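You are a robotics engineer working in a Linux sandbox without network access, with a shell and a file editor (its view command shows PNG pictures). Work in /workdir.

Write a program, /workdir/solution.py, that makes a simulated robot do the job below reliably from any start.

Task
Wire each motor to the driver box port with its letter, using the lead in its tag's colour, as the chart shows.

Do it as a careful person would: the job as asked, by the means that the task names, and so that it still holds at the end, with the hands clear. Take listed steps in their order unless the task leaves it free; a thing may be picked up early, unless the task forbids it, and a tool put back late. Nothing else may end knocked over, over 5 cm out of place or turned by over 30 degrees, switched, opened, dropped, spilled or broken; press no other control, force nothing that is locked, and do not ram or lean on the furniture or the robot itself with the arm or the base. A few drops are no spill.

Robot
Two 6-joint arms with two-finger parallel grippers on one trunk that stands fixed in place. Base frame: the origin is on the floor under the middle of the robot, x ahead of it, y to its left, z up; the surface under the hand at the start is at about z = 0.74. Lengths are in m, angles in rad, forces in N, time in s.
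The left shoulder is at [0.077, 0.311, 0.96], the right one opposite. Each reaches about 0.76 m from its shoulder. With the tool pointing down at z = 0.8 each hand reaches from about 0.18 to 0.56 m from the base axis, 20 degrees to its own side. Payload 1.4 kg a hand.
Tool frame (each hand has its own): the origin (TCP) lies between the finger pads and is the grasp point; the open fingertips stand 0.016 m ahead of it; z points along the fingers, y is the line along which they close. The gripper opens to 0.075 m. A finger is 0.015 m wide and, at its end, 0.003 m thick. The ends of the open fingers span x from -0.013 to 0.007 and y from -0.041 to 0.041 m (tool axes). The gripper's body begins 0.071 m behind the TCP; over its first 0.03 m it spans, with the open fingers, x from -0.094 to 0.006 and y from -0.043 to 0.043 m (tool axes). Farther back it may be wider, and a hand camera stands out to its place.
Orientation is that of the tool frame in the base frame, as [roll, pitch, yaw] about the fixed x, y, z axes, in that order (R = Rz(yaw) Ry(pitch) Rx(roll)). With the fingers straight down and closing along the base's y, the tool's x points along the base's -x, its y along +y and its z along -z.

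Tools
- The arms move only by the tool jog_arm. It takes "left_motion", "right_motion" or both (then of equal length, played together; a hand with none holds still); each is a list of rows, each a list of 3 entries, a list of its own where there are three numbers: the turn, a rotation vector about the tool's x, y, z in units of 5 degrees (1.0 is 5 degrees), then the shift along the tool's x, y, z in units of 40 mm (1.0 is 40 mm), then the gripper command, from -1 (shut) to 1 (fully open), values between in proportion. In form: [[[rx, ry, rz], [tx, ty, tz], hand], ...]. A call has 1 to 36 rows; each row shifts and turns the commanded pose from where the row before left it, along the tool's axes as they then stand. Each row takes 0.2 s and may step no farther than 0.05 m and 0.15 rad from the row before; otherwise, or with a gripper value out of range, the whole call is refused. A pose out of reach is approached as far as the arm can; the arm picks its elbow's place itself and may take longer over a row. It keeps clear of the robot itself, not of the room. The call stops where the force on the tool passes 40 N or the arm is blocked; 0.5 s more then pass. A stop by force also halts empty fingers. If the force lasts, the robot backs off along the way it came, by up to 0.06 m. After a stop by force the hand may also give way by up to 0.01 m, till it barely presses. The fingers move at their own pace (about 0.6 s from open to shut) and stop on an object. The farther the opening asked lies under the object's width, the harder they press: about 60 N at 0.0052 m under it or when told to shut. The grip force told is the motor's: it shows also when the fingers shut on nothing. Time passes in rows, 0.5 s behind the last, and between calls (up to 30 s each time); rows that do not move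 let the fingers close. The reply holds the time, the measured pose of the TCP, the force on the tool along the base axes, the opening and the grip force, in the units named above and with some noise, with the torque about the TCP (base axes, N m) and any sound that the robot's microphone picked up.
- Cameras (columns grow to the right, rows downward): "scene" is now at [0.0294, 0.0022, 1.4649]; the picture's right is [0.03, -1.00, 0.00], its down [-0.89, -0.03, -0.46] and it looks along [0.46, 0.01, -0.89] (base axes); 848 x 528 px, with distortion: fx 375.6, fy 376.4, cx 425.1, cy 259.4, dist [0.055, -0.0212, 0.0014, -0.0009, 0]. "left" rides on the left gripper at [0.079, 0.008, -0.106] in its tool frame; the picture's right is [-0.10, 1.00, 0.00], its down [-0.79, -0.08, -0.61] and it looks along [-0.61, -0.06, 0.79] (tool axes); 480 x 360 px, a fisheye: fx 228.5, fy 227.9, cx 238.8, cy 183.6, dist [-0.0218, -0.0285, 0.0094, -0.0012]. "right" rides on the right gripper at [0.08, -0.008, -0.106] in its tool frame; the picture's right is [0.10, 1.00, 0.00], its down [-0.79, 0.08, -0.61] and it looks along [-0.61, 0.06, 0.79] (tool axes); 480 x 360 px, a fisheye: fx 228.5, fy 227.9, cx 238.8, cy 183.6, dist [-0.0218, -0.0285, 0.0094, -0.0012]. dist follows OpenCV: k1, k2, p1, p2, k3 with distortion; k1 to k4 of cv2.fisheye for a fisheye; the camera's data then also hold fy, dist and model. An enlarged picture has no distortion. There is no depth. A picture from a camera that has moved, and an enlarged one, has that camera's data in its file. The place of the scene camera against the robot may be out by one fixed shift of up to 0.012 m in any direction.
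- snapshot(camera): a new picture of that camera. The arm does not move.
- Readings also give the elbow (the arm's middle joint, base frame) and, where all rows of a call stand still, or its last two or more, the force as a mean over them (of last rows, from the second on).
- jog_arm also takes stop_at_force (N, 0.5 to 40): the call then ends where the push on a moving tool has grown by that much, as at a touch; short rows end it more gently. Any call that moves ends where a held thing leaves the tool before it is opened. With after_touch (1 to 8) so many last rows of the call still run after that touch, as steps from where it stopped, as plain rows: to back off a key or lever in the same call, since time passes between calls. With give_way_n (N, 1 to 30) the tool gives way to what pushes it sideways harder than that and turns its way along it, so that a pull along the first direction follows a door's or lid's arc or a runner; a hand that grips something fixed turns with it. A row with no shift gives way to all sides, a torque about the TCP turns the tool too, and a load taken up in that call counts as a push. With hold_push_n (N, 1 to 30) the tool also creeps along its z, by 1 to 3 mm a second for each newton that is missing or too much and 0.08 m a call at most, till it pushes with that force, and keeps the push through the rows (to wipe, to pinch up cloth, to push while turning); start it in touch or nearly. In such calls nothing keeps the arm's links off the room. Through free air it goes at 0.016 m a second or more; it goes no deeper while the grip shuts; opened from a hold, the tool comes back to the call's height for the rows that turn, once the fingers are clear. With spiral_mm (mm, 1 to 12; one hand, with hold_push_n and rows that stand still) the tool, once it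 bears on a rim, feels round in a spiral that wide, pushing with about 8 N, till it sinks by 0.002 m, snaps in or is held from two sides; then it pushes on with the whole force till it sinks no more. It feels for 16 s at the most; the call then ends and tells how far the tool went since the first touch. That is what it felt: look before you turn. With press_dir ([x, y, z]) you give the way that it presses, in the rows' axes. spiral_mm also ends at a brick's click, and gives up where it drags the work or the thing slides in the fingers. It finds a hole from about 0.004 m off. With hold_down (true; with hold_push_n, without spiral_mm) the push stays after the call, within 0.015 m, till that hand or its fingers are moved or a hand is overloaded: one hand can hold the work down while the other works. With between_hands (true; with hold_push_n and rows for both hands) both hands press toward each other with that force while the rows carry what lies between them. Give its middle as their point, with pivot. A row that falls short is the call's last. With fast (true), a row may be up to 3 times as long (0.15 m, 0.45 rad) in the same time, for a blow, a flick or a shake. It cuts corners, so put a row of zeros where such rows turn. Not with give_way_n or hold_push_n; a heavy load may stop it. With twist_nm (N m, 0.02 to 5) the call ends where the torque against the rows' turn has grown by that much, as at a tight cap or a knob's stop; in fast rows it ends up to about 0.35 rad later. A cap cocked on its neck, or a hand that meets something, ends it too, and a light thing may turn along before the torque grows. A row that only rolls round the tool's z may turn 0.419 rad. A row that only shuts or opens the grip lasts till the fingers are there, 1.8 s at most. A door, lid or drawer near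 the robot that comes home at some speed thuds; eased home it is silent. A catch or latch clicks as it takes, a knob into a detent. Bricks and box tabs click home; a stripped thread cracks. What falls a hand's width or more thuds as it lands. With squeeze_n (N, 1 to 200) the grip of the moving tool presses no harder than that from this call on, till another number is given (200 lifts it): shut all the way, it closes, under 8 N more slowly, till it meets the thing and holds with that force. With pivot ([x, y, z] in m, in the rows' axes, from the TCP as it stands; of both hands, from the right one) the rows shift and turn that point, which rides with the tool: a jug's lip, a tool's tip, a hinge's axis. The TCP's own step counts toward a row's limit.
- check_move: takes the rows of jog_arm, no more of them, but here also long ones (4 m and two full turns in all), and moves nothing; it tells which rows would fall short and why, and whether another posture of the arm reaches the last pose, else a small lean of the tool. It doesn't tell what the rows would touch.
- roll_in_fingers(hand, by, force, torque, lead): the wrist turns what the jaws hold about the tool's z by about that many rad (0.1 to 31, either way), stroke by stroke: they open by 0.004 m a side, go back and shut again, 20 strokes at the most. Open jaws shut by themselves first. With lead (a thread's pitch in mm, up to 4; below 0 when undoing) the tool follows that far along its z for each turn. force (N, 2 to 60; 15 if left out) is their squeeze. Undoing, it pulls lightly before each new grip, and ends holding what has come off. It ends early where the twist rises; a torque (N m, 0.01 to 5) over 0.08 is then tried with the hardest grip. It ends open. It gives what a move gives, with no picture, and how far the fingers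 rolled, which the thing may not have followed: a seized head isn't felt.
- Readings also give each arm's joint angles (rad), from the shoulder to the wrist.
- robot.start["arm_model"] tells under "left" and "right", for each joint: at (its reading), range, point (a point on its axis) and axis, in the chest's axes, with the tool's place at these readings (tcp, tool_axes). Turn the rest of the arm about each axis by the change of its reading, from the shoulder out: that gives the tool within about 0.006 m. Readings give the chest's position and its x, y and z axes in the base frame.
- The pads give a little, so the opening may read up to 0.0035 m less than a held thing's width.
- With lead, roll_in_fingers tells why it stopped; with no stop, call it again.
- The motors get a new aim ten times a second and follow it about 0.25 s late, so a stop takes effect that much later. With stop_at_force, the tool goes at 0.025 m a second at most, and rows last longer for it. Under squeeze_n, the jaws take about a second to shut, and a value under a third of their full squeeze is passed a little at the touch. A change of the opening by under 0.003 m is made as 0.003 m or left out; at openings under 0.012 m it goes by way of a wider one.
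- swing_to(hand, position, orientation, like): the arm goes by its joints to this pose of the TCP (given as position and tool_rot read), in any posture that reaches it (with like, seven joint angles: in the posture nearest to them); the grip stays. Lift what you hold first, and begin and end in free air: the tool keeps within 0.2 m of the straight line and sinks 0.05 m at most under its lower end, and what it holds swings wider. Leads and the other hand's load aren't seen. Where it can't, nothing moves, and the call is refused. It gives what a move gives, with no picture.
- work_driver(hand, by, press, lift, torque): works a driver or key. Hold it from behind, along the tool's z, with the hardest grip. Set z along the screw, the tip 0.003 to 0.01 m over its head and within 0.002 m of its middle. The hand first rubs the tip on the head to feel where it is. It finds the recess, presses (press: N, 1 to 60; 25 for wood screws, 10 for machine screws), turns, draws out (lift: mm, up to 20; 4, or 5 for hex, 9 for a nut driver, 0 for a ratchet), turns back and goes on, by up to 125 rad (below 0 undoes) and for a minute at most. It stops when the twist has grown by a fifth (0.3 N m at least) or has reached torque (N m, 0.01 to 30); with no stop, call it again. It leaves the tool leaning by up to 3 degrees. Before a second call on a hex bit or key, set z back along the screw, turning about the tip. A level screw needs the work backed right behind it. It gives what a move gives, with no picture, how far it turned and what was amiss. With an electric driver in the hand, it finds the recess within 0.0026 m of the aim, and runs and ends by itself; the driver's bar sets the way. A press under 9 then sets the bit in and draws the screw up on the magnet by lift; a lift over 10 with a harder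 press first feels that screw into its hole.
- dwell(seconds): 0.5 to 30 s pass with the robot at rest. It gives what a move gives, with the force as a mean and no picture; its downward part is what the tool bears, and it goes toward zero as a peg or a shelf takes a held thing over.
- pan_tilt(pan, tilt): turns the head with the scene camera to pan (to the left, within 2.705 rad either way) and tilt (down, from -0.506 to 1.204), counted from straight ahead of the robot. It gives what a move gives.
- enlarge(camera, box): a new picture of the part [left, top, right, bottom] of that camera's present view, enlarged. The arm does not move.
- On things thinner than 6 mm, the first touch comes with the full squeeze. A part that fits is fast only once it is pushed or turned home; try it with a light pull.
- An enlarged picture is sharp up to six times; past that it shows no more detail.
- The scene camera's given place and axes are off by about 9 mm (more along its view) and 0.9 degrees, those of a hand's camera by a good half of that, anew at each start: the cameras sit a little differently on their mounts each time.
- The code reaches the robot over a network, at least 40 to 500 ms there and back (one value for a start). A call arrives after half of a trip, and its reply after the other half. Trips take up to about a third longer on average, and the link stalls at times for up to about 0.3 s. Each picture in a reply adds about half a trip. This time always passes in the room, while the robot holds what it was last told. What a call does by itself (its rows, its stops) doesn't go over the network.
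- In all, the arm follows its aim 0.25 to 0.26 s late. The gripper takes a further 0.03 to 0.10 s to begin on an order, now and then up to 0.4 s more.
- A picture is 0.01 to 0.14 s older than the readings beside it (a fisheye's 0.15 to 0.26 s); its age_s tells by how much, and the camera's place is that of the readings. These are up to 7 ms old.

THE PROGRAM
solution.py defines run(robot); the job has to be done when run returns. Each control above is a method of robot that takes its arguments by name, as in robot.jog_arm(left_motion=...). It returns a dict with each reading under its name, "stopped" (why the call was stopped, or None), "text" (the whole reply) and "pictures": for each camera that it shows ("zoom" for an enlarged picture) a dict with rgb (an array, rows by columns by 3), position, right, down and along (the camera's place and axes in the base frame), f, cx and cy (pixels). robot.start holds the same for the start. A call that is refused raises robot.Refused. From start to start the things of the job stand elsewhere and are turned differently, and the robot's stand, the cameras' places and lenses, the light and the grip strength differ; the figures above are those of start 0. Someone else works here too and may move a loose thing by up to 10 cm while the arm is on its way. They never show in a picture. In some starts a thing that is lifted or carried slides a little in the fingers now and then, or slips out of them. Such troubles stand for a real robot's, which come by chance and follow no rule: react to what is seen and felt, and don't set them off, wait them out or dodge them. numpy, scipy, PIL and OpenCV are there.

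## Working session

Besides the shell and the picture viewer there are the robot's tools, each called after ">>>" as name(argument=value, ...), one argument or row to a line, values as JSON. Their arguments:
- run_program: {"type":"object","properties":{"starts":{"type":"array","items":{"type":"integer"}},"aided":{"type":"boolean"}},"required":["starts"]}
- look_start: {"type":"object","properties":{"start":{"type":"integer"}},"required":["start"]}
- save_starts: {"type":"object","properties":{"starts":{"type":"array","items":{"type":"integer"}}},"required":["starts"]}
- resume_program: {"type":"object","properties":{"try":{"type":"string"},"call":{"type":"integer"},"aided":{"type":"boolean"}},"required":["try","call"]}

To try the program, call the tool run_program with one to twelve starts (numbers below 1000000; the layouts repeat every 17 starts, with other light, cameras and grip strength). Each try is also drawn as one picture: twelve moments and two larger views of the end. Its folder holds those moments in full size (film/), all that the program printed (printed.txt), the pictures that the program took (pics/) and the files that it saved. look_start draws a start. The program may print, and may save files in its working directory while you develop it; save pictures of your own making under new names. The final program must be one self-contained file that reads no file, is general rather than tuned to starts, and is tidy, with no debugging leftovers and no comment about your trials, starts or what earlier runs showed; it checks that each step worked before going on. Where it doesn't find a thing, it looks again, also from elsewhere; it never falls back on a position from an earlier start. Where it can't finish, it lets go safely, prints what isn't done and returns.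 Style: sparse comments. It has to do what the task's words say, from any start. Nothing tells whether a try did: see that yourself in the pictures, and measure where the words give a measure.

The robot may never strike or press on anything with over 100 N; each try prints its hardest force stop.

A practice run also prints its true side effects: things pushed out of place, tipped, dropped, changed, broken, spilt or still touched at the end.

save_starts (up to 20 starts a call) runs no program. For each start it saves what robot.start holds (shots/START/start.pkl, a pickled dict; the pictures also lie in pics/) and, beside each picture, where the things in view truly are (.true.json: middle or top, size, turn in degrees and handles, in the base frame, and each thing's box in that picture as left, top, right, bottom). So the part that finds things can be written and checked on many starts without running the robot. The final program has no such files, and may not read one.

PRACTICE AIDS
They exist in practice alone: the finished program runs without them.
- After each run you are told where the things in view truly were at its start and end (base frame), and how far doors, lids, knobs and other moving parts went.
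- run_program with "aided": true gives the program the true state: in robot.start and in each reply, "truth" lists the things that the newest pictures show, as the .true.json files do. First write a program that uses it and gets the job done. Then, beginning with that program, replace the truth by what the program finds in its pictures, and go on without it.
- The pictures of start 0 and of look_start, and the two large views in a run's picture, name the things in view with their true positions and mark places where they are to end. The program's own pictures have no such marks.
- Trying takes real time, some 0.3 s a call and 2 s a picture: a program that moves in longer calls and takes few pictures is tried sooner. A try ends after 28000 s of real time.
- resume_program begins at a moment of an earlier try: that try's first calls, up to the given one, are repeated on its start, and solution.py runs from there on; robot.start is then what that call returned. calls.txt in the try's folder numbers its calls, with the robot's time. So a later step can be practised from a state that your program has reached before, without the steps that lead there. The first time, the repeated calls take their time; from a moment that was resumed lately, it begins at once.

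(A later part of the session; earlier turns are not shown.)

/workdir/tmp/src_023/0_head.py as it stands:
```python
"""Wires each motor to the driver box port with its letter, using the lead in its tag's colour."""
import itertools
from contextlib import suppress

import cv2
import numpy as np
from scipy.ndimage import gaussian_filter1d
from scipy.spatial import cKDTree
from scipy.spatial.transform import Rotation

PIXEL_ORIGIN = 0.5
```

```bash
cd /workdir; cp -r src tmp/src_028; for s in 23 40; do N=22 python3 exp/brief.py 028_start$s | cut -c1-170; done; python3 exp/t17.py 028 | cut -c1-130
```

```text
028_start23 
#17 18s TOW green r  (-85,-330,-120°)>(-154,-387,-95°)
#30 37s TOW green r  (-150,-406,145°)>(-188,-497,168°)
#44 55s CARRY red r None (-26,-310,19°)>(-80,79,45°)
#60 75s CARRY red r 0.019 (-18,-192,-42°)>(-58,19,0°) t(0,0) 11N:-1/-2 15N:2S/-1
#94 113s CARRY green r -0.057 (-68,-110,-47°)>(-58,-57,0°) t(0,0) 11N:-2/-3 15N:2S/1
#130 152s CARRY green r -0.142 (-138,-195,-62°)>(-58,-142,0°) t(-2,-1) 11N:-8/-21 t(0,-1) 11N:-7/-16 t(0,-1) 11N:0S/-2
#211 222s TOW blue l  (-18,301,-128°)>(-188,301,-127°)
#224 242s TOW blue l  (-131,278,139°)>(-170,309,129°)
#237 261s CARRY blue l None (-1,266,10°)>(-80,-99,-25°)
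#253 281s CARRY blue r -0.019 (-85,90,43°)>(-58,-19,0°) t(12,5) 11N:-7/-14 t(2,-2) 11N:-6/-19 t(1,0) 11N:-7/-20 t(0,0) 11N:2S/0
#362 372s TOW red l  (-96,-25,-136°)>(-125,141,-168°) [370:heard: pop, pop]
#375 393s CARRY red l 0.019 (-46,157,33°)>(-58,19,0°) t(1,0) 11N:-1/-4 15N:2S/0
#411 432s CARRY blue r -0.019 (-74,-1,-10°)>(-58,-19,0°) t(1,0) 11N:-3/-6 15N:1S/-2
#446 471s TOW red l  (-126,3,-153°)>(-150,105,157°)
#458 492s TOW red r  (-149,12,-111°)>(-199,12,-116°)
#470 513s TOW red l  (-153,17,-171°)>(-178,-26,-152°)
#482 533s TOW red l  (-143,-7,-153°)>(-190,-24,-152°) short blue -0.019 [-1.4  5.3 -0.1]
#494 553s CARRY red l 0.22 (-121,46,42°)>(-58,220,0°) [508:heard: pop] t(-1,-1) 11N:-3/-4 15N:-3/-4 19N:-3/-3 23N:1/0/-1/-1 short red 0.22 [-2.1 -1.9 -0. ] [ 
#545 617s CARRY red l 0.22 (-17,220,0°)>(-17,220,0°) t(2,0) 11N:1S/1
#564 639s CARRY blue l None (-78,94,-107°)>(-105,-79,-25°) [576:heard: pop]
#581 662s TOW blue l  (-99,87,117°)>(-54,224,98°) ...(11 more)
028_start40 
#17 19s TOW green r  (-85,-330,-116°)>(-155,-388,-92°)
#30 38s TOW green r  (-144,-405,147°)>(-169,-507,176°)
#44 57s CARRY red r None (-14,-308,23°)>(-80,79,45°)
#60 78s CARRY red r 0.019 (-18,-185,-42°)>(-58,19,0°) t(-1,0) 11N:-1/-4 15N:2S/0
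#96 118s CARRY green r -0.057 (-73,-130,-65°)>(-58,-57,0°) t(-1,0) 11N:1S/-1
#128 153s CARRY green r -0.142 (-134,-178,-59°)>(-58,-142,0°) t(0,0) 11N:-2S/-3
#162 188s TOW blue l  (-18,301,-129°)>(-188,301,-127°)
#175 206s CARRY blue l None (-18,282,21°)>(-80,-79,-25°)
#192 228s CARRY blue l -0.019 (-74,113,38°)>(-58,-19,0°) !!216 the fingers do not get around the blue plug
#219 254s CARRY blue l -0.019 (-74,113,38°)>(-58,-19,0°) !!243 the fingers do not get around the blue plug
#246 279s TOW blue l  (-219,17,126°)>(-204,106,92°)
#259 301s CARRY blue l -0.019 (-29,121,11°)>(-58,-19,0°) t(0,0) 11N:0S/-2
#314 350s CARRY red l 0.22 (-60,95,32°)>(-58,220,0°) t(0,0) 11N:-2S/-2
#346 382s CARRY blue r -0.22 (-112,-98,-64°)>(-58,-220,0°) t(16,-4) 11N:-9/-17 t(11,-5) 11N:-10/-17 t(8,-6) 11N:-10/-16 t(4,-4) 11N:-8/-19 t(2,-2) 11N:-10/-18 t(5,-1) [49
#508 516s TOW red r  (-137,-199,136°)>(-112,-242,155°)
#521 535s CARRY red r None (-37,-69,14°)>(-105,79,45°)
#537 555s CARRY red r 0.019 (-64,-119,41°)>(-58,19,0°) t(0,0) 11N:-4/-10 t(0,-3) 11N:-14/-15 t(0,-1) 11N:0S/-2
#611 623s CARRY green r -0.057 (-122,-85,95°)>(-58,-57,0°) t(-2,-10) 11N:-14/-15 !!669 the green plug is not in the fingers as it should be
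#676 682s TOW green r  (-89,-114,-163°)>(-114,-217,-150°)
#689 702s CARRY green r -0.057 (-65,-81,50°)>(-58,-57,0°) !!711 the green plug is not in the fingers as it should be
#718 730s TOW green r  (-88,-124,-178°)>(-114,-227,-167°) ...(7 more)
('left', -19.0) 10 true-est xyz,yaw,pitch [-0.4  0.2  0.8  1.6  0.3] sd [0.9 0.3 0.3 1.6 0.5]
('left', 19.0) 2 true-est xyz,yaw,pitch [-2.   0.1  1.6  0.5  1. ] sd [1.3 0.1 0.2 0.3 0.3]
('left', 57.0) 16 true-est xyz,yaw,pitch [-1.4 -0.3  1.  -0.1  0.2] sd [0.8 0.5 0.2 1.9 0.2]
('left', 142.00000000000003) 10 true-est xyz,yaw,pitch [1.  0.1 0.5 1.  0.1] sd [1.2 0.2 0.3 0.9 0.2]
('left', 220.0) 14 true-est xyz,yaw,pitch [1.  0.1 0.6 0.8 0.2] sd [1.3 0.5 0.4 1.1 0.4]
('right', -220.0) 17 true-est xyz,yaw,pitch [ 1.1 -0.4  0.5 -0.9  0. ] sd [0.9 0.3 0.2 0.9 0.2]
('right', -142.00000000000003) 14 true-est xyz,yaw,pitch [ 1.3 -0.4  0.4 -0.9  0.2] sd [1.1 0.3 0.3 1.4 0.2]
('right', -57.0) 13 true-est xyz,yaw,pitch [ 0.2 -0.1  0.9  0.1 -1.5] sd [2.9 0.4 0.7 1.3 5.7]
('right', -19.0) 11 true-est xyz,yaw,pitch [-1.  -0.2  1.   0.8  0.4] sd [1.2 0.3 0.5 1.8 0.4]
('right', 19.0) 16 true-est xyz,yaw,pitch [-0.3 -0.1  0.9 -0.7  0.4] sd [1.6 1.2 0.3 1.2 0.6]
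('20', 171, 'red', 'left', 220.0) [0.4 0.  0.8] 1.0 -0.1 (-9.3, False) touch true [-8.  2. -1.]
('21', 76, 'red', 'right', 19.0) [-0.8 -0.1  0.7] 1.2 0.4 (-6.6, False) touch true [-8.  1.  0.]
('21', 94, 'red', 'right', 19.0) [-0.9 -0.1  0.8] 1.1 0.1 (-7.2, False) touch true [-8.  2.  0.]
('21', 176, 'blue', 'right', -19.0) [0.  0.1 0.5] 1.2 0.4 (-8.0, False) touch true [-8.  0. -3.]
('21', 194, 'blue', 'right', -19.0) [-0.7 -0.1  0.7] 1.3 0.4 (-7.6, False) touch true [-8.  1. -2.]
('23', 162, 'green', 'right', -142.00000000000003) [-0.  -0.3  0.8] -1.0 0.4 (-7.7, False) touch true [-8. -2.  0.]
('23', 186, 'green', 'right', -142.00000000000003) [ 0.4 -1.   0.5] -3.3 0.2 (-7.4, False) touch true [-8. -1.  0.]
('23', 297, 'blue', 'right', -19.0) [-0.9  0.3  1.8] 2.9 0.3 (-7.3, False) touch true [-8. 12.  8.]
('23', 335, 'blue', 'right', -19.0) [-1.5 -0.5  1.1] 1.8 0.7 (-6.8, False) touch true [-8.  3.  3.]
('23', 355, 'blue', 'right', -19.0) [-2.9  0.1  2. ] 0.7 0.8 (2.4, True) touch true [-8.  0.  1.]
('27', 384, 'yellow', 'left', 57.0) [-1.4 -0.9  0.9] -3.1 0.2 (-7.2, False) touch true [-8.  1. -2.]
('28', 122, 'blue', 'left', -19.0) [-0.1  0.1  0.8] 2.0 0.2 (-8.3, False) touch true [-8.  3. -2.]
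('28', 146, 'blue', 'left', -19.0) [0.5 1.  0.4] 5.7 0.0 (-8.1, False) touch true [-8.  3. -1.]
('30', 178, 'yellow', 'left', 57.0) [ 0.7 -1.2  0.6] -3.1 -0.3 (-8.5, False) touch true [-8. -2.  0.]
('40', 379, 'blue', 'right', -220.0) [ 0.6 -0.7  0.7] -1.8 0.1 (-9.0, False) touch true [-8. 15. -2.]
('40', 403, 'blue', 'right', -220.0) [ 1.9 -0.3  0.4] -1.9 -0.3 (-9.6, False) touch true [-8.  9. -4.]
('40', 427, 'blue', 'right', -220.0) [ 1.4 -0.5  0.3] -1.5 -0.1 (-9.5, False) touch true [-8.  7. -3.]
('40', 451, 'blue', 'right', -220.0) [-0.2 -0.6  0.9] -1.5 -0.3 (-8.2, False) touch true [-8.  3. -4.]
('40', 475, 'blue', 'right', -220.0) [ 0.9 -0.   0.6] -0.4 0.0 (-9.5, False) touch true [-8.  3.  0.]
('40', 499, 'blue', 'right', -220.0) [ 0.8 -0.3  0.7] -1.1 -0.4 (-8.1, False) touch true [-8.  3.  0.]
('40', 588, 'red', 'right', 19.0) [5.3 4.3 0.4] -0.4 2.2 (-13.9, False) touch true [-8.  4. -2.]
('40', 664, 'green', 'right', -57.0) [9.9 1.1 3.1] 2.8 -21.3 (-14.4, False) touch true [-6. -1. -5.]
```

```bash
cd /workdir; ls; ls src exp tmp | head -120; wc -l src/*; cat build.sh
```

```text
__pycache__
build.sh
exp
geo.py
kin.py
mont.py
pics
runs
shots
solution.py
src
start0
tmp
exp:
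L.sh
base.py
brief.py
click.py
dbg.py
e10.py
e11.py
e2.py
e3.py
e4.py
e5.py
e6.py
e7.py
e8.py
e9.py
ed.py
fingerfit.py
job1.py
layouts.py
lib.py
offline.py
plugfit.py
rect.py
rigfit.py
s1.py
t1.py
t10.py
t11.py
t12.py
t13.py
t14.py
t15.py
t16.py
t17.py
t18.py
t19.py
t2.py
t20.py
t21.py
t22.py
t23.py
t24.py
t25.py
t26.py
t27.py
t28.py
t3.py
t4.py
t5.py
t6.py
t7.py
t8.py
t9.py
tops.py
x1.py
x2.py

src:
0_head.py
a_geom.py
b_edges.py
c_models.py
d_leads.py
d_scene.py
e_hand.py
f_bench.py
g_plan.py
h_job.py

tmp:
a.png
all_a.png
all_b.png
b.png
bundle.pkl
f9.png
front.npy
lay_a.png
lay_b.png
m0.png
m12.png
m6.png
pairs.pkl
poses.pkl
src_023
src_027
src_028
top_a.png
top_b.png
   14 src/0_head.py
  167 src/a_geom.py
  178 src/b_edges.py
  145 src/c_models.py
  147 src/d_leads.py
   57 src/d_scene.py
  226 src/e_hand.py
  146 src/f_bench.py
  257 src/g_plan.py
  322 src/h_job.py
 1659 total
#!/bin/bash
# build.sh [python statements or extra files]: debug build of src + exp/dbg.py into solution.py
cd /workdir
python3 - "$@" <<'PY'
import sys,glob,os
parts=[open(f).read().strip('\n') if os.path.exists(f) else f for f in sorted(glob.glob('src/*.py'))+['exp/dbg.py']+sys.argv[1:]]
open('solution.py','w').write('\n\n\n'.join(parts)+'\n')
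PY
python3 -m py_compile solution.py
```

```bash
cd /workdir; cat src/0_head.py src/g_plan.py
```

```text
"""Wires each motor to the driver box port with its letter, using the lead in its tag's colour."""
import copy
import itertools
from collections import namedtuple
from contextlib import suppress

import cv2
import numpy as np
from scipy.ndimage import gaussian_filter1d
from scipy.sparse.csgraph import connected_components
from scipy.spatial import ConvexHull, cKDTree
from scipy.spatial.transform import Rotation

PIXEL_ORIGIN = 0.5
PICK_OPENING = 0.032
RIG_END = MOTOR_Y[0] + MOTOR_PLATE[1, 1]
LANE = -0.08  # plugs travel along the rig this far in front of it
TABLE_ROOM = np.array([(-0.21, -0.58), (0.15, 0.58)])
PLUGGING_LEANS = (40, 45, 35)

Carry = namedtuple("Carry", "lead hand grasp plug way socket")
Tow = namedtuple("Tow", "lead hand grip way move")


def plug_grasp(lean):
    """The tool's pose in the plug's frame. It holds the body's rear; with a lean below 0 it faces the cable."""
    yaw, x = (0, -8.5 * MM) if lean > 0 else (np.pi, 6.5 * MM)
    return pose(leaning(yaw, np.radians(abs(lean))), (x, 0, -5 * MM)) @ pose(at=-APEX)


def cable_grasp(lean):
    return pose(leaning(0, np.radians(lean)), (-2 * MM, 0, -CABLE_RADIUS)) @ pose(at=-APEX)


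def hand_points(opening):
    """Points all over the fingers, the gripper's body and the camera, in the tool frame."""
    camera = np.r_[grid((0.079, 0.103), (-0.02, 0.02), (-0.138, -0.114)), [(0.009, 0, -0.075)]]
    pairs = np.array([pair for hull in hand_hulls(opening) + [camera] for pair in itertools.combinations(hull, 2)])
    points = np.concatenate([pairs[:, 0] + share * (pairs[:, 1] - pairs[:, 0]) for share in np.linspace(0, 1, 5)])
    return points[np.unique(np.round(points / (5 * MM)), axis=0, return_index=True)[1]]


OPEN_HAND = hand_points(PICK_OPENING)


def middle_of(plugs):
    nose = np.sum([plug[:3, 0] for plug in plugs], 0)
    return flat(*np.mean([plug[:3, 3] for plug in plugs], 0), np.arctan2(nose[1], nose[0]))


def trailer(hitch, rear, stops):
    """The moves of a stiff thing that slides on its rear while its hitch is led through the stops."""
    length, first = norm((hitch - rear)[:2]), np.arctan2(*(hitch - rear)[1::-1])
    moves, now = [], hitch
    for stop in stops:
        count = int(np.ceil(norm(stop - now) / 0.03))
        for now in np.linspace(now, stop, count + 1)[1:]:
            rear = now - length * unit((now - rear) * (1, 1, 0))
            moves.append(flat(*now, wrap(np.arctan2(*(now - rear)[1::-1]) - first)) @ pose(at=-hitch))
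    return moves


class Planner:
    """Chooses hands, grasps and ways from what the bench last showed."""

    def __init__(self, bench, hands):
        self.bench, self.hands = bench, hands

    def pairs(self, lead, plugs):
        """Each empty socket with its plug: left goes to left, so that the cable neither loops nor twists."""
        across = middle_of(plugs)[:3, 1]
        return dict(zip(lead.empty, sorted(plugs, key=lambda plug: -across @ plug[:3, 3])))

    def passes(self, hand, tools):
        """Whether the hand can go through these poses and keep clear, its far parts by a wider margin."""
        steps = [between(start, end, share) for start, end in zip(tools, tools[1:])
                 for share in np.linspace(0, 1, 2 + int(gap(start, end)[0] / 0.04))[1:]]
        margins = 2 * MM + 0.07 * norm(OPEN_HAND)
        return (all(np.all(self.bench.clearance(apply(tool, OPEN_HAND)) > margins) for tool in tools[:1] + steps)
                and hand.can_reach(*tools[::-1]))

    @staticmethod
    def allowed(hand, grip, tools):
        nearer = pose(at=(-0.015, 0, 0)) @ tools[-1]
        return hand.could_go(lifted(grip, 0.1), lifted(grip, -0.012), *tools, nearer, lifted(nearer, 0.07))

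    def grasps(self, plug, leans, side):
        """The hands and grasps that can see a plug and take it up, the hand on that side first."""
        for hand, lean in itertools.product(sorted(self.hands, key=lambda hand: -hand.sign * side), leans):
            tool = plug @ plug_grasp(lean)
            hidden = self.bench.hides(apply(plug, corners(PLUG_BODY)), (tool @ hand.camera)[:3, 3])
            if not hidden and self.passes(hand, [lifted(tool, 0.05), tool]):
                yield hand, plug_grasp(lean)

    def to_lane(self, plugs, plug):
        """The way for a plug from beside the rig to the lane in front of it."""
        rig, local = self.bench.rig, self.bench.local(np.array([other[:3, 3] for other in plugs]))
        x, y, _ = self.bench.local(plug[:3, 3])
        way = [lifted(plug, 0.03)]
        if x > -0.05 and abs(y) > RIG_END - 0.02:
            outward = np.sign(y) * max(0.0, RIG_END + 0.03 - np.abs(local[:, 1]).min())
            back = max(min(LANE + 0.02 - x, -0.035 - local[:, 0].max()), -0.1 - x)
            way += [pose(at=rig[:3, :3] @ (share * back, outward, 0.035)) @ plug for share in (0.3, 1)]
        return way

    def plug_in(self, lead, plugs, plug, y):
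        bench, seat = self.bench, self.bench.seat(y)
        way = self.to_lane(plugs, plug)
        away = bench.local(way[-1][:3, 3])[1] - y
        if abs(away) > 0.06:
            way.append(bench.rig @ pose(at=(LANE, y + 0.02 * np.sign(away), 0.055)))
        way.append(seat @ pose(at=(-0.045, 0, 0)))
        for hand, grasp in self.grasps(plug, PLUGGING_LEANS, seat[1, 3] + 0.3 * plug[1, 3]):
            tools = [stop @ grasp for stop in way]
            if (hand.can_reach(seat @ pose(at=(0.015, 0, 0)) @ grasp) and self.passes(hand, tools[:-1])
                    and self.allowed(hand, plug @ grasp, tools + [seat @ grasp])):
                return Carry(lead, hand, grasp, plug, way, y)
        return None

    def lay_down(self, lead, plugs, plug, wanted, leans):
        """Takes a plug along the lane to a free place as near to wanted as it can, with its nose to the rig."""
        bench = self.bench
        first = self.to_lane(plugs, plug)
        start = bench.local(first[-1][:3, 3])[1]
        side = 1 if wanted > start else -1
        spots = grid((LANE, LANE - 0.025), wanted + np.arange(-0.2, 0.061, 0.02) * side, np.radians([45, 25, 0, -25, -50]) * side)
        places = [bench.rig @ flat(x, y, PLUG_BODY[1, 2] + 1.5 * MM, yaw) for x, y, yaw in spots]
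        along = grid((-0.025, 0, 0.02), [0], [0])
        taken = np.concatenate([bench.others(lead)] + [apply(other, along) for other in plugs if other is not plug])
        room = distances([apply(place, along) for place in places], taken).min(1)
        swing = side * np.radians(45) * np.clip(abs(wanted - start) / 0.25, 0, 1) * (len(plugs) > 1)
        costs = (np.abs(spots[:, 1] - wanted) + 0.06 * np.abs(spots[:, 2] - swing) + 0.5 * (LANE - spots[:, 0])
                 + 5 * np.maximum(0.03 - room, 0))
        grasps = list(self.grasps(plug, leans, start))
        for index, (hand, grasp) in itertools.product(np.argsort(costs)[:120], grasps):
            way, place = list(first), places[index]
            if abs(spots[index, 1] - start) > 0.2:
                way.append(bench.rig @ flat(LANE, start + 0.17 * side, 0.05, spots[index, 2]))
            way += [lifted(place, 0.04), place]
            tools = [stop @ grasp for stop in way]
            useful = np.any(np.greater(gap(place, plug), (0.04, 0.6)))
            if useful and hand.can_reach(tools[-1]) and self.passes(hand, tools) and self.allowed(hand, plug @ grasp, tools):
                return Carry(lead, hand, grasp, plug, way, None)
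        return None

    def by_plug(self, lead, plugs, points):
        """The next move with a plug in the hand, or None. The port comes first, once the other plug is past it."""
        if len(plugs) != len(lead.empty):
            return None
        local = self.bench.local(np.r_[points, [plug[:3, 3] for plug in plugs]])
        if np.mean((local[:, 0] > 0.02) & (np.abs(local[:, 1]) < RIG_END - 0.01)) > 0.02:
            return None
        pairs, leans = self.pairs(lead, plugs), PLUGGING_LEANS + (25, 10)
        y, side = lead.port if lead.port in pairs else lead.motor, np.sign(lead.motor - lead.port)
        if len(pairs) > 1 and (self.bench.local(pairs[lead.motor][:3, 3])[1] - y) * side < 0.025:
            return self.lay_down(lead, plugs, pairs[lead.motor], y + 0.06 * side, leans)
        in_front = self.bench.local(pairs[y][:3, 3])[0] < 0
        return (self.plug_in(lead, plugs, pairs[y], y)
                or self.lay_down(lead, plugs, pairs[y], y, leans + (-10, -25) * bool(in_front)))

    def push_again(self, lead, y):
        """The move for a plug that sits in its socket but is not home."""
        plug = self.bench.seat(y) @ pose(at=(-4 * MM, 0, 0))
        for hand in sorted(self.hands, key=lambda hand: -hand.sign * plug[1, 3]):
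            if hand.can_reach(plug @ plug_grasp(40)):
                return Carry(lead, hand, plug_grasp(40), plug, [], y)
        return None

    def grips(self, lead):
        """Hands and tool poses on the cable, best first: at its bend, or behind its last loose plug."""
        bench, found = self.bench, []
        ends = [plug[:3, 3] for plug in lead.plugs] or lead.points[[np.argmax(bench.local(lead.points)[:, 0])]]
        frames = strands(lead.points)
        spots = np.array([frame[:3, 3] for frame in frames]).reshape(-1, 3)
        spans, room = distances(spots, ends), distances(spots, bench.others(lead))
        wanted = 0.055 if lead.seated else np.max(spans, initial=0, where=spans < 0.2)
        for frame, span, free in zip(frames, spans, room):
            for yaw, lean in itertools.product((0, np.pi), (15, 25, 35)):
                askew = abs(wrap(heading(frame) + yaw - heading(bench.rig)))
                if span > 0.035 and abs(span - wanted) < 0.08 and askew < 1.8:
                    cost = abs(span - wanted) + 4 * max(0.0, 0.028 - free) + 0.001 * lean + 0.02 * askew
                    found.append((cost, frame @ flat(0, 0, 0, yaw) @ cable_grasp(lean)))
        for (_, tool), hand in itertools.product(sorted(found, key=lambda item: item[0]), self.hands):
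            hidden = bench.hides(apply(tool, [APEX]), (lifted(tool, 0.035) @ hand.camera)[:3, 3])
            if hand.sign * tool[1, 3] > -0.15 and not hidden and self.passes(hand, [lifted(tool, 0.06), tool]):
                yield hand, tool

    def tracks(self, lead, hitch, rear, keep_off):
        """Ways to tow the lead to open ground and out of the outline keep_off, as (cost, moves), best first."""
        bench, found = self.bench, []
        rot, others = bench.rig[:3, :3], cKDTree(bench.others(lead)[:, :2])
        ends = np.array([plug[:3, 3] for plug in lead.plugs] or [rear])
        loose = np.r_[ends, lead.points[distances(lead.points, ends) < norm(hitch - rear) + 0.03][::25]]
        outward = rot[:, 1] * np.sign(bench.local(hitch)[1])
        for out, length, angle in grid((0, 0.06, 0.12), (0.05, 0.09, 0.13, 0.17, 0.21, 0.26), np.radians(np.arange(0, 360, 20))):
            direction = rot @ (np.cos(angle), np.sin(angle), 0)
            stops = [hitch + out * outward, hitch + out * outward + length * direction]
            goal = bench.local(stops[-1])[:2]
            tethered = any(norm(goal - (-0.04, y)) > 0.24 for y in lead.seated)
            if tethered or np.any((goal < TABLE_ROOM[0]) | (goal > TABLE_ROOM[1])) or direction @ unit(hitch - rear) < -0.3:
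                continue
            moves = trailer(hitch, rear, stops)
            trail, after = np.concatenate([apply(move, ends) for move in moves[1:]]), apply(moves[-1], loose)
            ahead = bench.local(trail[-len(ends):])[:, 0]
            cost = out + length + 8 * max(0.0, 0.02 - bench.distance_to_rig(trail).min())
            cost += 4 * max(0.0, 0.045 - bench.distance_to_rig(trail[-len(ends):]).min())
            cost += 4 * max(0.0, -0.15 - ahead.min()) + 3 * max(0.0, ahead.max() - 0.02)
            cost += 5 * max(0.0, 0.025 - others.query(after[:, :2])[0].min(initial=1))
            if keep_off is None:
                cost += 5 * max(0.0, 0.018 - others.query(trail[:, :2])[0].min(initial=1))
            else:
                cost += 8 * max(0.0, 0.03 + depths(after, keep_off).max())
                cost += 4 * max(0.0, RIG_END + 0.05 - (bench.local(after)[:, 1] * np.sign(lead.motor)).min())
            found.append((cost, moves))
        return sorted(found, key=lambda item: item[0])[:25]

    def tows(self, lead, keep_off=None):
        """Tows that can be made, best first."""
        tried, found = [], []
        for hand, grip in self.grips(lead) if len(lead.points) > 100 else ():
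            if any(np.all(np.less(gap(grip, other), (0.02, 0.3))) for other in tried):
                continue
            hitch = apply(grip, APEX)
            rear = middle_of(lead.plugs)[:3, 3] if lead.plugs else lead.points[np.argmax(distances(lead.points, [hitch]))]
            raised = lifted(turned_about(rear, 0.25 * np.cross(unit(hitch - rear), UP)) @ grip, 0.005)
            for cost, moves in self.tracks(lead, hitch, rear, keep_off):
                way = [move @ raised for move in moves] + [lifted(moves[-1] @ grip, 0.003)]
                found.append((cost + 0.02 * len(tried), Tow(lead, hand, grip, way, moves[-1])))
            tried.append(grip)
            if len(tried) > 8:
                break
        for _, tow in sorted(found, key=lambda item: item[0]):
            if self.passes(tow.hand, [tow.grip] + tow.way[::2] + tow.way[-1:]):
                yield tow

    def by_cable(self, lead, keep_off=None):
        """A tow that leaves the plugs where they can be taken up, if there is one among the best."""
        others = []
        for tow in itertools.islice(self.tows(lead, keep_off), 30):
            plugs = [tow.move @ plug for plug in lead.plugs]
            if keep_off is None and len(plugs) == len(lead.empty) and not self.by_plug(lead, plugs, apply(tow.move, lead.points)):
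                others.append(tow)
            elif self.allowed(tow.hand, tow.grip, tow.way):
                return tow
        return next((tow for tow in others if self.allowed(tow.hand, tow.grip, tow.way)), None)

    def make_room(self, move):
        """A tow that takes aside a loose lead which this move would drag along, or None."""
        bench, lead = self.bench, move.lead
        y = np.median(bench.local(lead.points)[:, 1]) if len(lead.points) else 0.0
        if lead.seated or abs(y) < RIG_END - 0.05:
            return None
        swept = np.r_[lead.points, apply(bench.rig, [(-0.1, np.sign(y) * 0.2, 0)])]
        if isinstance(move, Tow):
            swept = np.r_[swept, apply(move.move, lead.points)]
        for other in bench.leads:
            if other is not lead and not other.seated and other.asides < 2 and np.sum(depths(other.points, swept) > 2 * MM) > 25:
                other.asides += 1
                bench.find_plugs(other)
                return self.by_cable(other, swept)
        return None

    def next_move(self, lead):
        if lead.stuck:
            return self.push_again(lead, lead.stuck[0])
        self.bench.find_plugs(lead)
        ways = [lambda: self.by_plug(lead, lead.plugs, lead.points), lambda: self.by_cable(lead)]
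        if lead.misses % 3 == 2:
            ways.reverse()
        move = ways[0]() or ways[1]()
        return move and (self.make_room(move) or move)
```

```bash
cd /workdir; cat src/h_job.py
```

```text
MOST_MOVES = 16  # for one plug
NOSE = np.array([17 * MM, 0, 0])
SEARCH = np.array([(0, 0), (0, 0), (0, 1.2), (0, -1.2), (1.2, 0), (-1.2, 0)]) * MM
ROCKING = np.radians([(3, 0), (0, 3), (-3, 0), (0, -3), (3, 0), (0, 3), (-3, 0), (0, -3), (0, 0)])


class Mating:
    """A held plug and its socket. The fit is tight, so the plug is rocked while it is pushed."""

    def __init__(self, hand, seat, aside):
        self.hand, self.seat, self.aside = hand, seat, aside

    def tool(self, back, rock=(0, 0)):
        nose = pose(turn([0, *rock]), NOSE + (-back, *self.aside))
        return self.seat @ nose @ pose(at=-NOSE) @ inverse(self.hand.held)

    def miss(self):
        return apply(inverse(self.seat) @ self.hand.tool @ self.hand.held, NOSE) - NOSE - (0, *self.aside)

    def push(self, force, rock=(0, 0)):
        return self.hand.pressing(self.tool(3 * MM, rock), force * self.seat[:3, 0], apply(self.seat, NOSE))

    def rock(self, force):
        """Rocks the plug under a push or pull; returns what was heard."""
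        ramp = [self.push(share * force) for share in np.linspace(0, 1, 2 + int(abs(force) / 3.5))]
        return self.hand.jog(ramp + [self.push(force, rock) for rock in ROCKING] + ramp[-2::-1], may_stop=True)

    def holds(self, pull):
        depth = self.miss()[0]
        self.hand.jog([self.push(-pull / 2), self.push(-pull)], may_stop=True)
        note('  pulled', self.miss() * 1000)  #D
        return self.miss()[0] > max(depth - 6 * MM, -0.012)

    def drive_home(self):
        """Returns whether the plug stays in the socket, and whether it was heard to snap."""
        self.hand.jog([pose(at=self.hand.lag) @ self.hand.as_read(self.tool(back * MM)) for back in (7, 5, 3)])
        note('  touched', self.miss() * 1000, true(self.hand))  #D
        for force in (11, 15, 19, 23):
            snapped = "snap" in self.rock(force)
            note('  pushed', self.miss() * 1000, force, self.hand.strayed and 'stop' or None, true(self.hand), snapped)  #D
            if not self.holds(3):
                return False, False
            if snapped:
                return True, True
        for pull in (4, 7):
            self.rock(-pull)
            if not self.holds(3):
                return False, False
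        return True, False


class Job:
    def __init__(self, robot):
        self.robot = robot
        self.bench = Bench(robot)
        self.hands = [Hand(robot, side) for side in ("left", "right")]
        self.planner = Planner(self.bench, self.hands)

    def prepare(self):
        for hand in self.hands:
            hand.park()
        if not self.bench.look_anew():
            raise Setback("the driver box and the motors were not found")
        for hand in self.hands:
            for y in (0.15, 0.1, 0.2):
                hand.order = FULL_OPENING
                hand.move(self.bench.rig @ pose(leaning(0, 0.2), (-0.16, hand.sign * y, 0.125)))
                if hand.find_fingers() and self.see_rig(hand, hand.sign * y, reach=0.045):
                    break
            hand.park()

    def fit_rig(self, hand, view, guess, leeway, **stages):
        """Fits the rig in a hand's view, leaving out what plugs cover."""
        bench, unmasked = self.bench, view.blocked.copy()
        plugs = [guess @ inverse(bench.rig) @ bench.seat(y) for lead in bench.leads for y in lead.seated + lead.stuck]
        for plug in plugs + ([] if hand.held is None else [hand.tool @ hand.held]):
            block(view, apply(plug, np.r_[corners(PLUG_BODY), corners(PLUG_CONE)]), 0.7 * MM)
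        fit = fit_model([view], bench.model, guess, leeway, **stages)
        view.blocked = unmasked
        return fit

    def see_rig(self, hand, y, reach=0.0):
        """Learns where the hand truly is from its view of the rig around y; returns that view."""
        rig = self.bench.rig
        if reach:
            view = hand.look()
            edges = self.bench.model(self.bench.local(view.eye))[0][0]
            edges, toward = edges.pick(np.abs(edges.points[:, 1] - y) < 0.14), unit(apply(rig, (0, y, 0.03)) - view.eye)
            slides = [slide_model(view, edges, "white", turned_about(view.eye, toward * roll) @ rig, reach)
                      for roll in np.radians(np.arange(-10, 11, 2.5))]
            fits = [self.fit_rig(hand, view, guess, [0.015] * 3 + [0.05] * 3, stages=(4, 3, 3, 2, 1.4, 1, 1))
                    for _, guess in sorted(slides, key=lambda slide: -slide[0])[:2]]
            fit = max(fits, key=lambda fit: fit.share)
            note(' wide rig %.2f %d' % (fit.share, fit.support))  #D
            if fit.share < 0.42:
                return None
            hand.learn(rig @ inverse(fit.frame) @ hand.tool)
        view = hand.look_closely(apply(rig, (0, y, 0.03)), 0.06)
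        fit = self.fit_rig(hand, view, rig, [0.005] * 3 + [0.015] * 3, stages=(3, 2, 2, 1.4, 1, 1))
        note(' rig %.2f %d' % (fit.share, fit.support), np.sqrt(np.diag(fit.spread))[:3] * 1000, 'moved at socket', (apply(inverse(rig) @ fit.frame, (0, y, SOCKET_Z)) - (0, y, SOCKET_Z)) * 1000)  #D
        if fit.share < 0.38 or fit.support < 25:
            return view if reach else None
        view.camera = rig @ inverse(fit.frame) @ view.camera
        hand.learn(rig @ inverse(fit.frame) @ hand.tool)
        note('  offset', hand.offset * 1000, np.degrees(turn_of(hand.skew)))  #D
        return view

    def see_held(self, hand, colour, view=None):
        """Finds how the plug lies in the fingers."""
        plug, leeway = hand.tool @ hand.held, [0.003] * 3 + [0.1] * 3
        view = (view or hand.look_closely(plug[:3, 3], 0.028)).only(colour)
        fit = fit_model([view], PlugModel(colour), plug, leeway)
        if fit.share < 0.75 or fit.support < 18:
            note('  held fit poor %.2f %d' % (fit.share, fit.support))  #D
            view = hand.look_closely(plug[:3, 3], 0.03).only(colour)
            guesses = [plug @ pose(turn([0, pitch, 0]), (0, 0, z)) for pitch in np.radians(np.arange(-40, 41, 10))
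                       for z in (0, -4 * MM, 4 * MM, -8 * MM)]
            fit = fit_plug(view, colour, guesses, [0.005, 0.002, 0.005, 0.05, 0.2, 0.05])
        note('  held', show(plug_grasp(40) @ inverse(hand.tool) @ fit.frame), '%.2f %d' % (fit.share, fit.support), hand.opening)  #D
        if fit.share < 0.6 or fit.support < 12 or not 0.0132 < hand.opening < 0.019:
            raise Setback(f"the {colour} plug is not in the fingers as it should be")
        hand.held = inverse(hand.tool) @ fit.frame

    def take(self, hand, grasp, plug, colour):
        def tool_on(plug):
            roll, pitch = np.clip(np.arcsin(plug[2, :2])[::-1] * (1, -1), (-0.12, -0.12), (0.12, 0.35))
            return flat(*plug[:3, 3], heading(plug)) @ pose(turn([roll, pitch, 0])) @ grasp

        hand.order = PICK_OPENING
        hand.move(*hand.round_body(plug), lifted(plug @ grasp, 0.1), lifted(plug @ grasp, 0.04))
        fit = plug_near(hand.look_closely(plug[:3, 3], 0.055).only(colour), colour, plug)
        if fit is None:
            raise Setback(f"the {colour} plug is not where it was seen")
        note(' seen', show(inverse(plug) @ fit.frame), '%.2f %.2f' % (fit.share, fit.agreement))  #D
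        hand.creep(lifted(tool_on(fit.frame), 0.016))
        for _ in range(4):
            plug = fit.frame
            fit = fit_plug(hand.look_closely(plug[:3, 3], 0.03).only(colour), colour, [plug], [0.005] * 3 + [0.08, 0.08, 0.1])
            if fit.share < 0.55 or fit.agreement < 0.6:
                raise Setback(f"the {colour} plug is no longer between the fingers")
            tool = tool_on(fit.frame)
            miss = fit.frame[:3, :3].T @ (apply(hand.tool, APEX) - apply(tool, APEX))
            note(' plug %.2f %.2f' % (fit.share, fit.agreement), eul(fit.frame), 'miss', miss * 1000)  #D
            if np.all(np.abs(miss) < np.array([2.5, 4.5, 2]) * MM):
                break
            hand.creep(tool, 2 * MM)
        if np.abs(miss).max() > 7 * MM:
            raise Setback(f"the fingers do not get around the {colour} plug")
        hand.set_opening(0.0)
        (x, _, z), nose = (inverse(hand.tool) @ fit.frame)[:3, [3, 0]].T
        squared = np.cross(inverse(grasp)[:3, 0], unit(nose * (1, 0, 1)))  # the fingers centre and square the plug
        hand.held = pose(turn(squared) @ grasp[:3, :3].T, (x, 0, z))

    def see_both(self, hand, colour, y, reach):
        """Finds the socket and the held plug, and checks that the fingers leave the plug's front free."""
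        view = self.see_rig(hand, y, reach) or self.see_rig(hand, y, 0.035)
        if view is None:
            raise Setback("the socket is not to be seen")
        self.see_held(hand, colour, view)
        apex, *front = apply(inverse(hand.held), np.array([APEX, (-0.008, 0, 0.016), (-0.036, 0, -0.017)]))
        if max(front[0][0], front[1][0]) > PLUG_BODY[1, 0] - MM or apex[0] < PLUG_BODY[0, 0] - 2 * MM or apex[2] > 2 * MM:
            raise Setback(f"the {colour} plug is held badly")
        note('  place', show(inverse(self.bench.seat(y)) @ hand.tool @ hand.held), true(hand))  #D

    def line_up(self, mating, colour, y):
        """Brings the plug's nose up to the socket's mouth in short steps, looking after each."""
        hand = mating.hand
        self.see_both(hand, colour, y, 0.025)
        hand.creep(mating.tool(0.028))
        hand.creep(mating.tool(0.02))
        self.see_both(hand, colour, y, 0.0)
        for back in np.array([16.5, 14.5, 13, 12, 11.2, 10.5, 10, 9.5]) * MM:
            hand.creep(mating.tool(back))
            if back < 15 * MM:
                self.see_rig(hand, y)
            note('  near', mating.miss() * 1000, show(inverse(mating.seat) @ hand.tool @ hand.held), true(hand))  #D
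            if mating.miss()[0] > -12 * MM and np.abs(mating.miss()[1:]).max() < 0.6 * MM:
                break

    def insert(self, hand, lead, y, started):
        for aside in SEARCH:
            mating = Mating(hand, self.bench.seat(y), aside)
            if started:
                self.see_rig(hand, y, 0.025)
            else:
                self.line_up(mating, lead.colour, y)
            stays, snapped = mating.drive_home()
            if snapped:
                lead.snapped.add(y)
            if stays:
                hand.jog([pose(at=hand.lag) @ hand.sensed], may_stop=True)
                return
            hand.move(mating.tool(0.04), speed=0.1)
            started = False
        raise Setback(f"the {lead.colour} plug did not go into its socket")

    def let_go(self, hand):
        hand.set_opening(0.028)
        hand.held = None
        hand.move(pose(at=self.bench.rig[:3, :3] @ (-0.008, 0, 0.045)) @ hand.tool, speed=0.12)

    def carry(self, lead, hand, grasp, plug, way, socket):
        """Takes a plug along the way and into the socket; with no socket, lays it down."""
        note('CARRY', lead.colour, hand.side, socket, *(show(inverse(self.bench.rig) @ stop) for stop in [plug] + way))  #D
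        REC.colour = lead.colour  #D
        lead.misses += 1
        self.take(hand, grasp, plug, lead.colour)
        if way:
            hand.move(lifted(hand.tool, 0.025), speed=0.12)
            self.see_held(hand, lead.colour)
            hand.move(*(stop @ inverse(hand.held) for stop in way[1:]), speed=0.16)
        lead.misses = 0
        if socket is not None:
            lead.snapped.discard(socket)
            self.insert(hand, lead, socket, started=not way)
        self.let_go(hand)

    def tow(self, lead, hand, grip, way, _):
        """Takes the lead by its cable and pulls it along the way."""
        note('TOW', lead.colour, hand.side, *(show(inverse(self.bench.rig) @ stop) for stop in [grip] + way[::3] + way[-1:]))  #D
        lead.misses += 1
        hand.order = PICK_OPENING
        hand.move(*hand.round_body(grip), lifted(grip, 0.11), lifted(grip, 0.035))
        tip = apply(grip, APEX)
        view = hand.look_closely(tip, 0.05)
        self.bench.hide_rig(view)
        near = [frame[:3, 3] for frame in strands(coloured_points(view, lead.colour, TABLE_Z + CABLE_RADIUS))
                if abs(frame[:3, 0] @ grip[:3, 1]) < 0.4]
        if distances(tip, near) > 0.022:
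            raise Setback(f"the {lead.colour} cable is not where it was seen")
        cable = min(near, key=lambda point: norm(point - tip))
        note(' cable', (cable - tip) * 1000)  #D
        grip = pose(at=(cable - tip) * (1, 1, 0)) @ grip
        hand.move(lifted(grip, 0.016), speed=0.1)
        hand.move(lifted(grip, -0.011), speed=0.015, may_stop=True)
        hand.set_opening(0.0)
        note(' gripped', hand.opening, show(inverse(grip) @ hand.tool))  #D
        hand.held = pose(at=APEX)
        if hand.opening < 0.7 * MM:
            raise Setback(f"the fingers missed the {lead.colour} cable")
        hand.move(*way, speed=0.14)
        lead.misses = 0
        self.let_go(hand)

    def put_down(self, hand):
        """After a setback: lays whatever the hand holds on the table and lets go."""
        x, y, _ = self.bench.local(apply(hand.tool, APEX))
        back = min(0.0, LANE - x) if abs(y) < RIG_END + 0.03 and x < 0.02 else 0.0
        hand.move(pose(at=self.bench.rig[:3, :3] @ (back, 0, 0)) @ hand.tool, speed=0.1)
        hand.move(lifted(hand.tool, TABLE_Z + 4 * MM - apply(hand.tool, APEX)[2]), speed=0.1)
        self.let_go(hand)

    def step(self, lead):
        """Brings one lead a step further."""
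        lead.moves += 1
        move = self.planner.next_move(lead)
        if move is None:
            self.bench.look_anew()
            raise Setback(f"the {lead.colour} lead is out of sight or reach")
        (self.carry if isinstance(move, Carry) else self.tow)(*move)

    def urgency(self, lead):
        """Orders the leads so that no loose plug is covered by another's cable.

        Those that change sides go to their ports first, then to their motors. A lead that has got into the lane
        before the sockets is dealt with before others are drawn over it.
        """
        x, y, _ = self.bench.local(lead.points).T
        in_lane = np.sum((x < 0) & (np.abs(y) < RIG_END - 0.05)) > 0.3 * len(x)
        if lead.changes_side is None and len(y):
            lead.changes_side = np.median(y) * lead.motor < 0
        if lead.changes_side:
            stage = 4 if lead.seated else 1 if in_lane else 3
        else:
            stage = 0 if lead.seated else 2 if in_lane else 5
        return lead.moves // 8, not lead.stuck, stage

    def clear_away(self):
        """Leaves both hands empty and out of the head camera's way."""
        for hand in self.hands:
            if hand.held is not None:
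                with suppress(Setback):
                    self.put_down(hand)
            if hand.held is not None:
                hand.set_opening(PICK_OPENING)
                hand.held = None
            with suppress(self.robot.Refused):
                hand.park()

    def work(self):
        for _ in range(70):
            before = [len(lead.seated) for lead in self.bench.leads]
            self.bench.survey()
            for lead, count in zip(self.bench.leads, before):
                if len(lead.seated) > count:
                    lead.moves = 0
            checkpoint(self)  #D
            if LIMIT and REC.t > LIMIT: return  #D
            todo = [lead for lead in self.bench.leads if lead.empty and lead.moves < MOST_MOVES]
            if not todo:
                return
            try:
                self.step(min(todo, key=self.urgency))
            except (Setback, self.robot.Refused) as setback:
                note('SETBACK', setback)  #D
                print("Trying again:", setback)
                if STRICT: return  #D
            self.clear_away()


def run(robot):
    robot = Recorder(robot)  #D
    job = Job(robot)
    robot.job = job  #D
    try:
        job.prepare()
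        job.work()
    except Setback as setback:
        print("Stopped:", setback)
    for lead in job.bench.leads:
        if lead.empty:
            print(f"Not done: motor {lead.letter} is not wired to port {lead.letter} with the {lead.colour} lead.")
```

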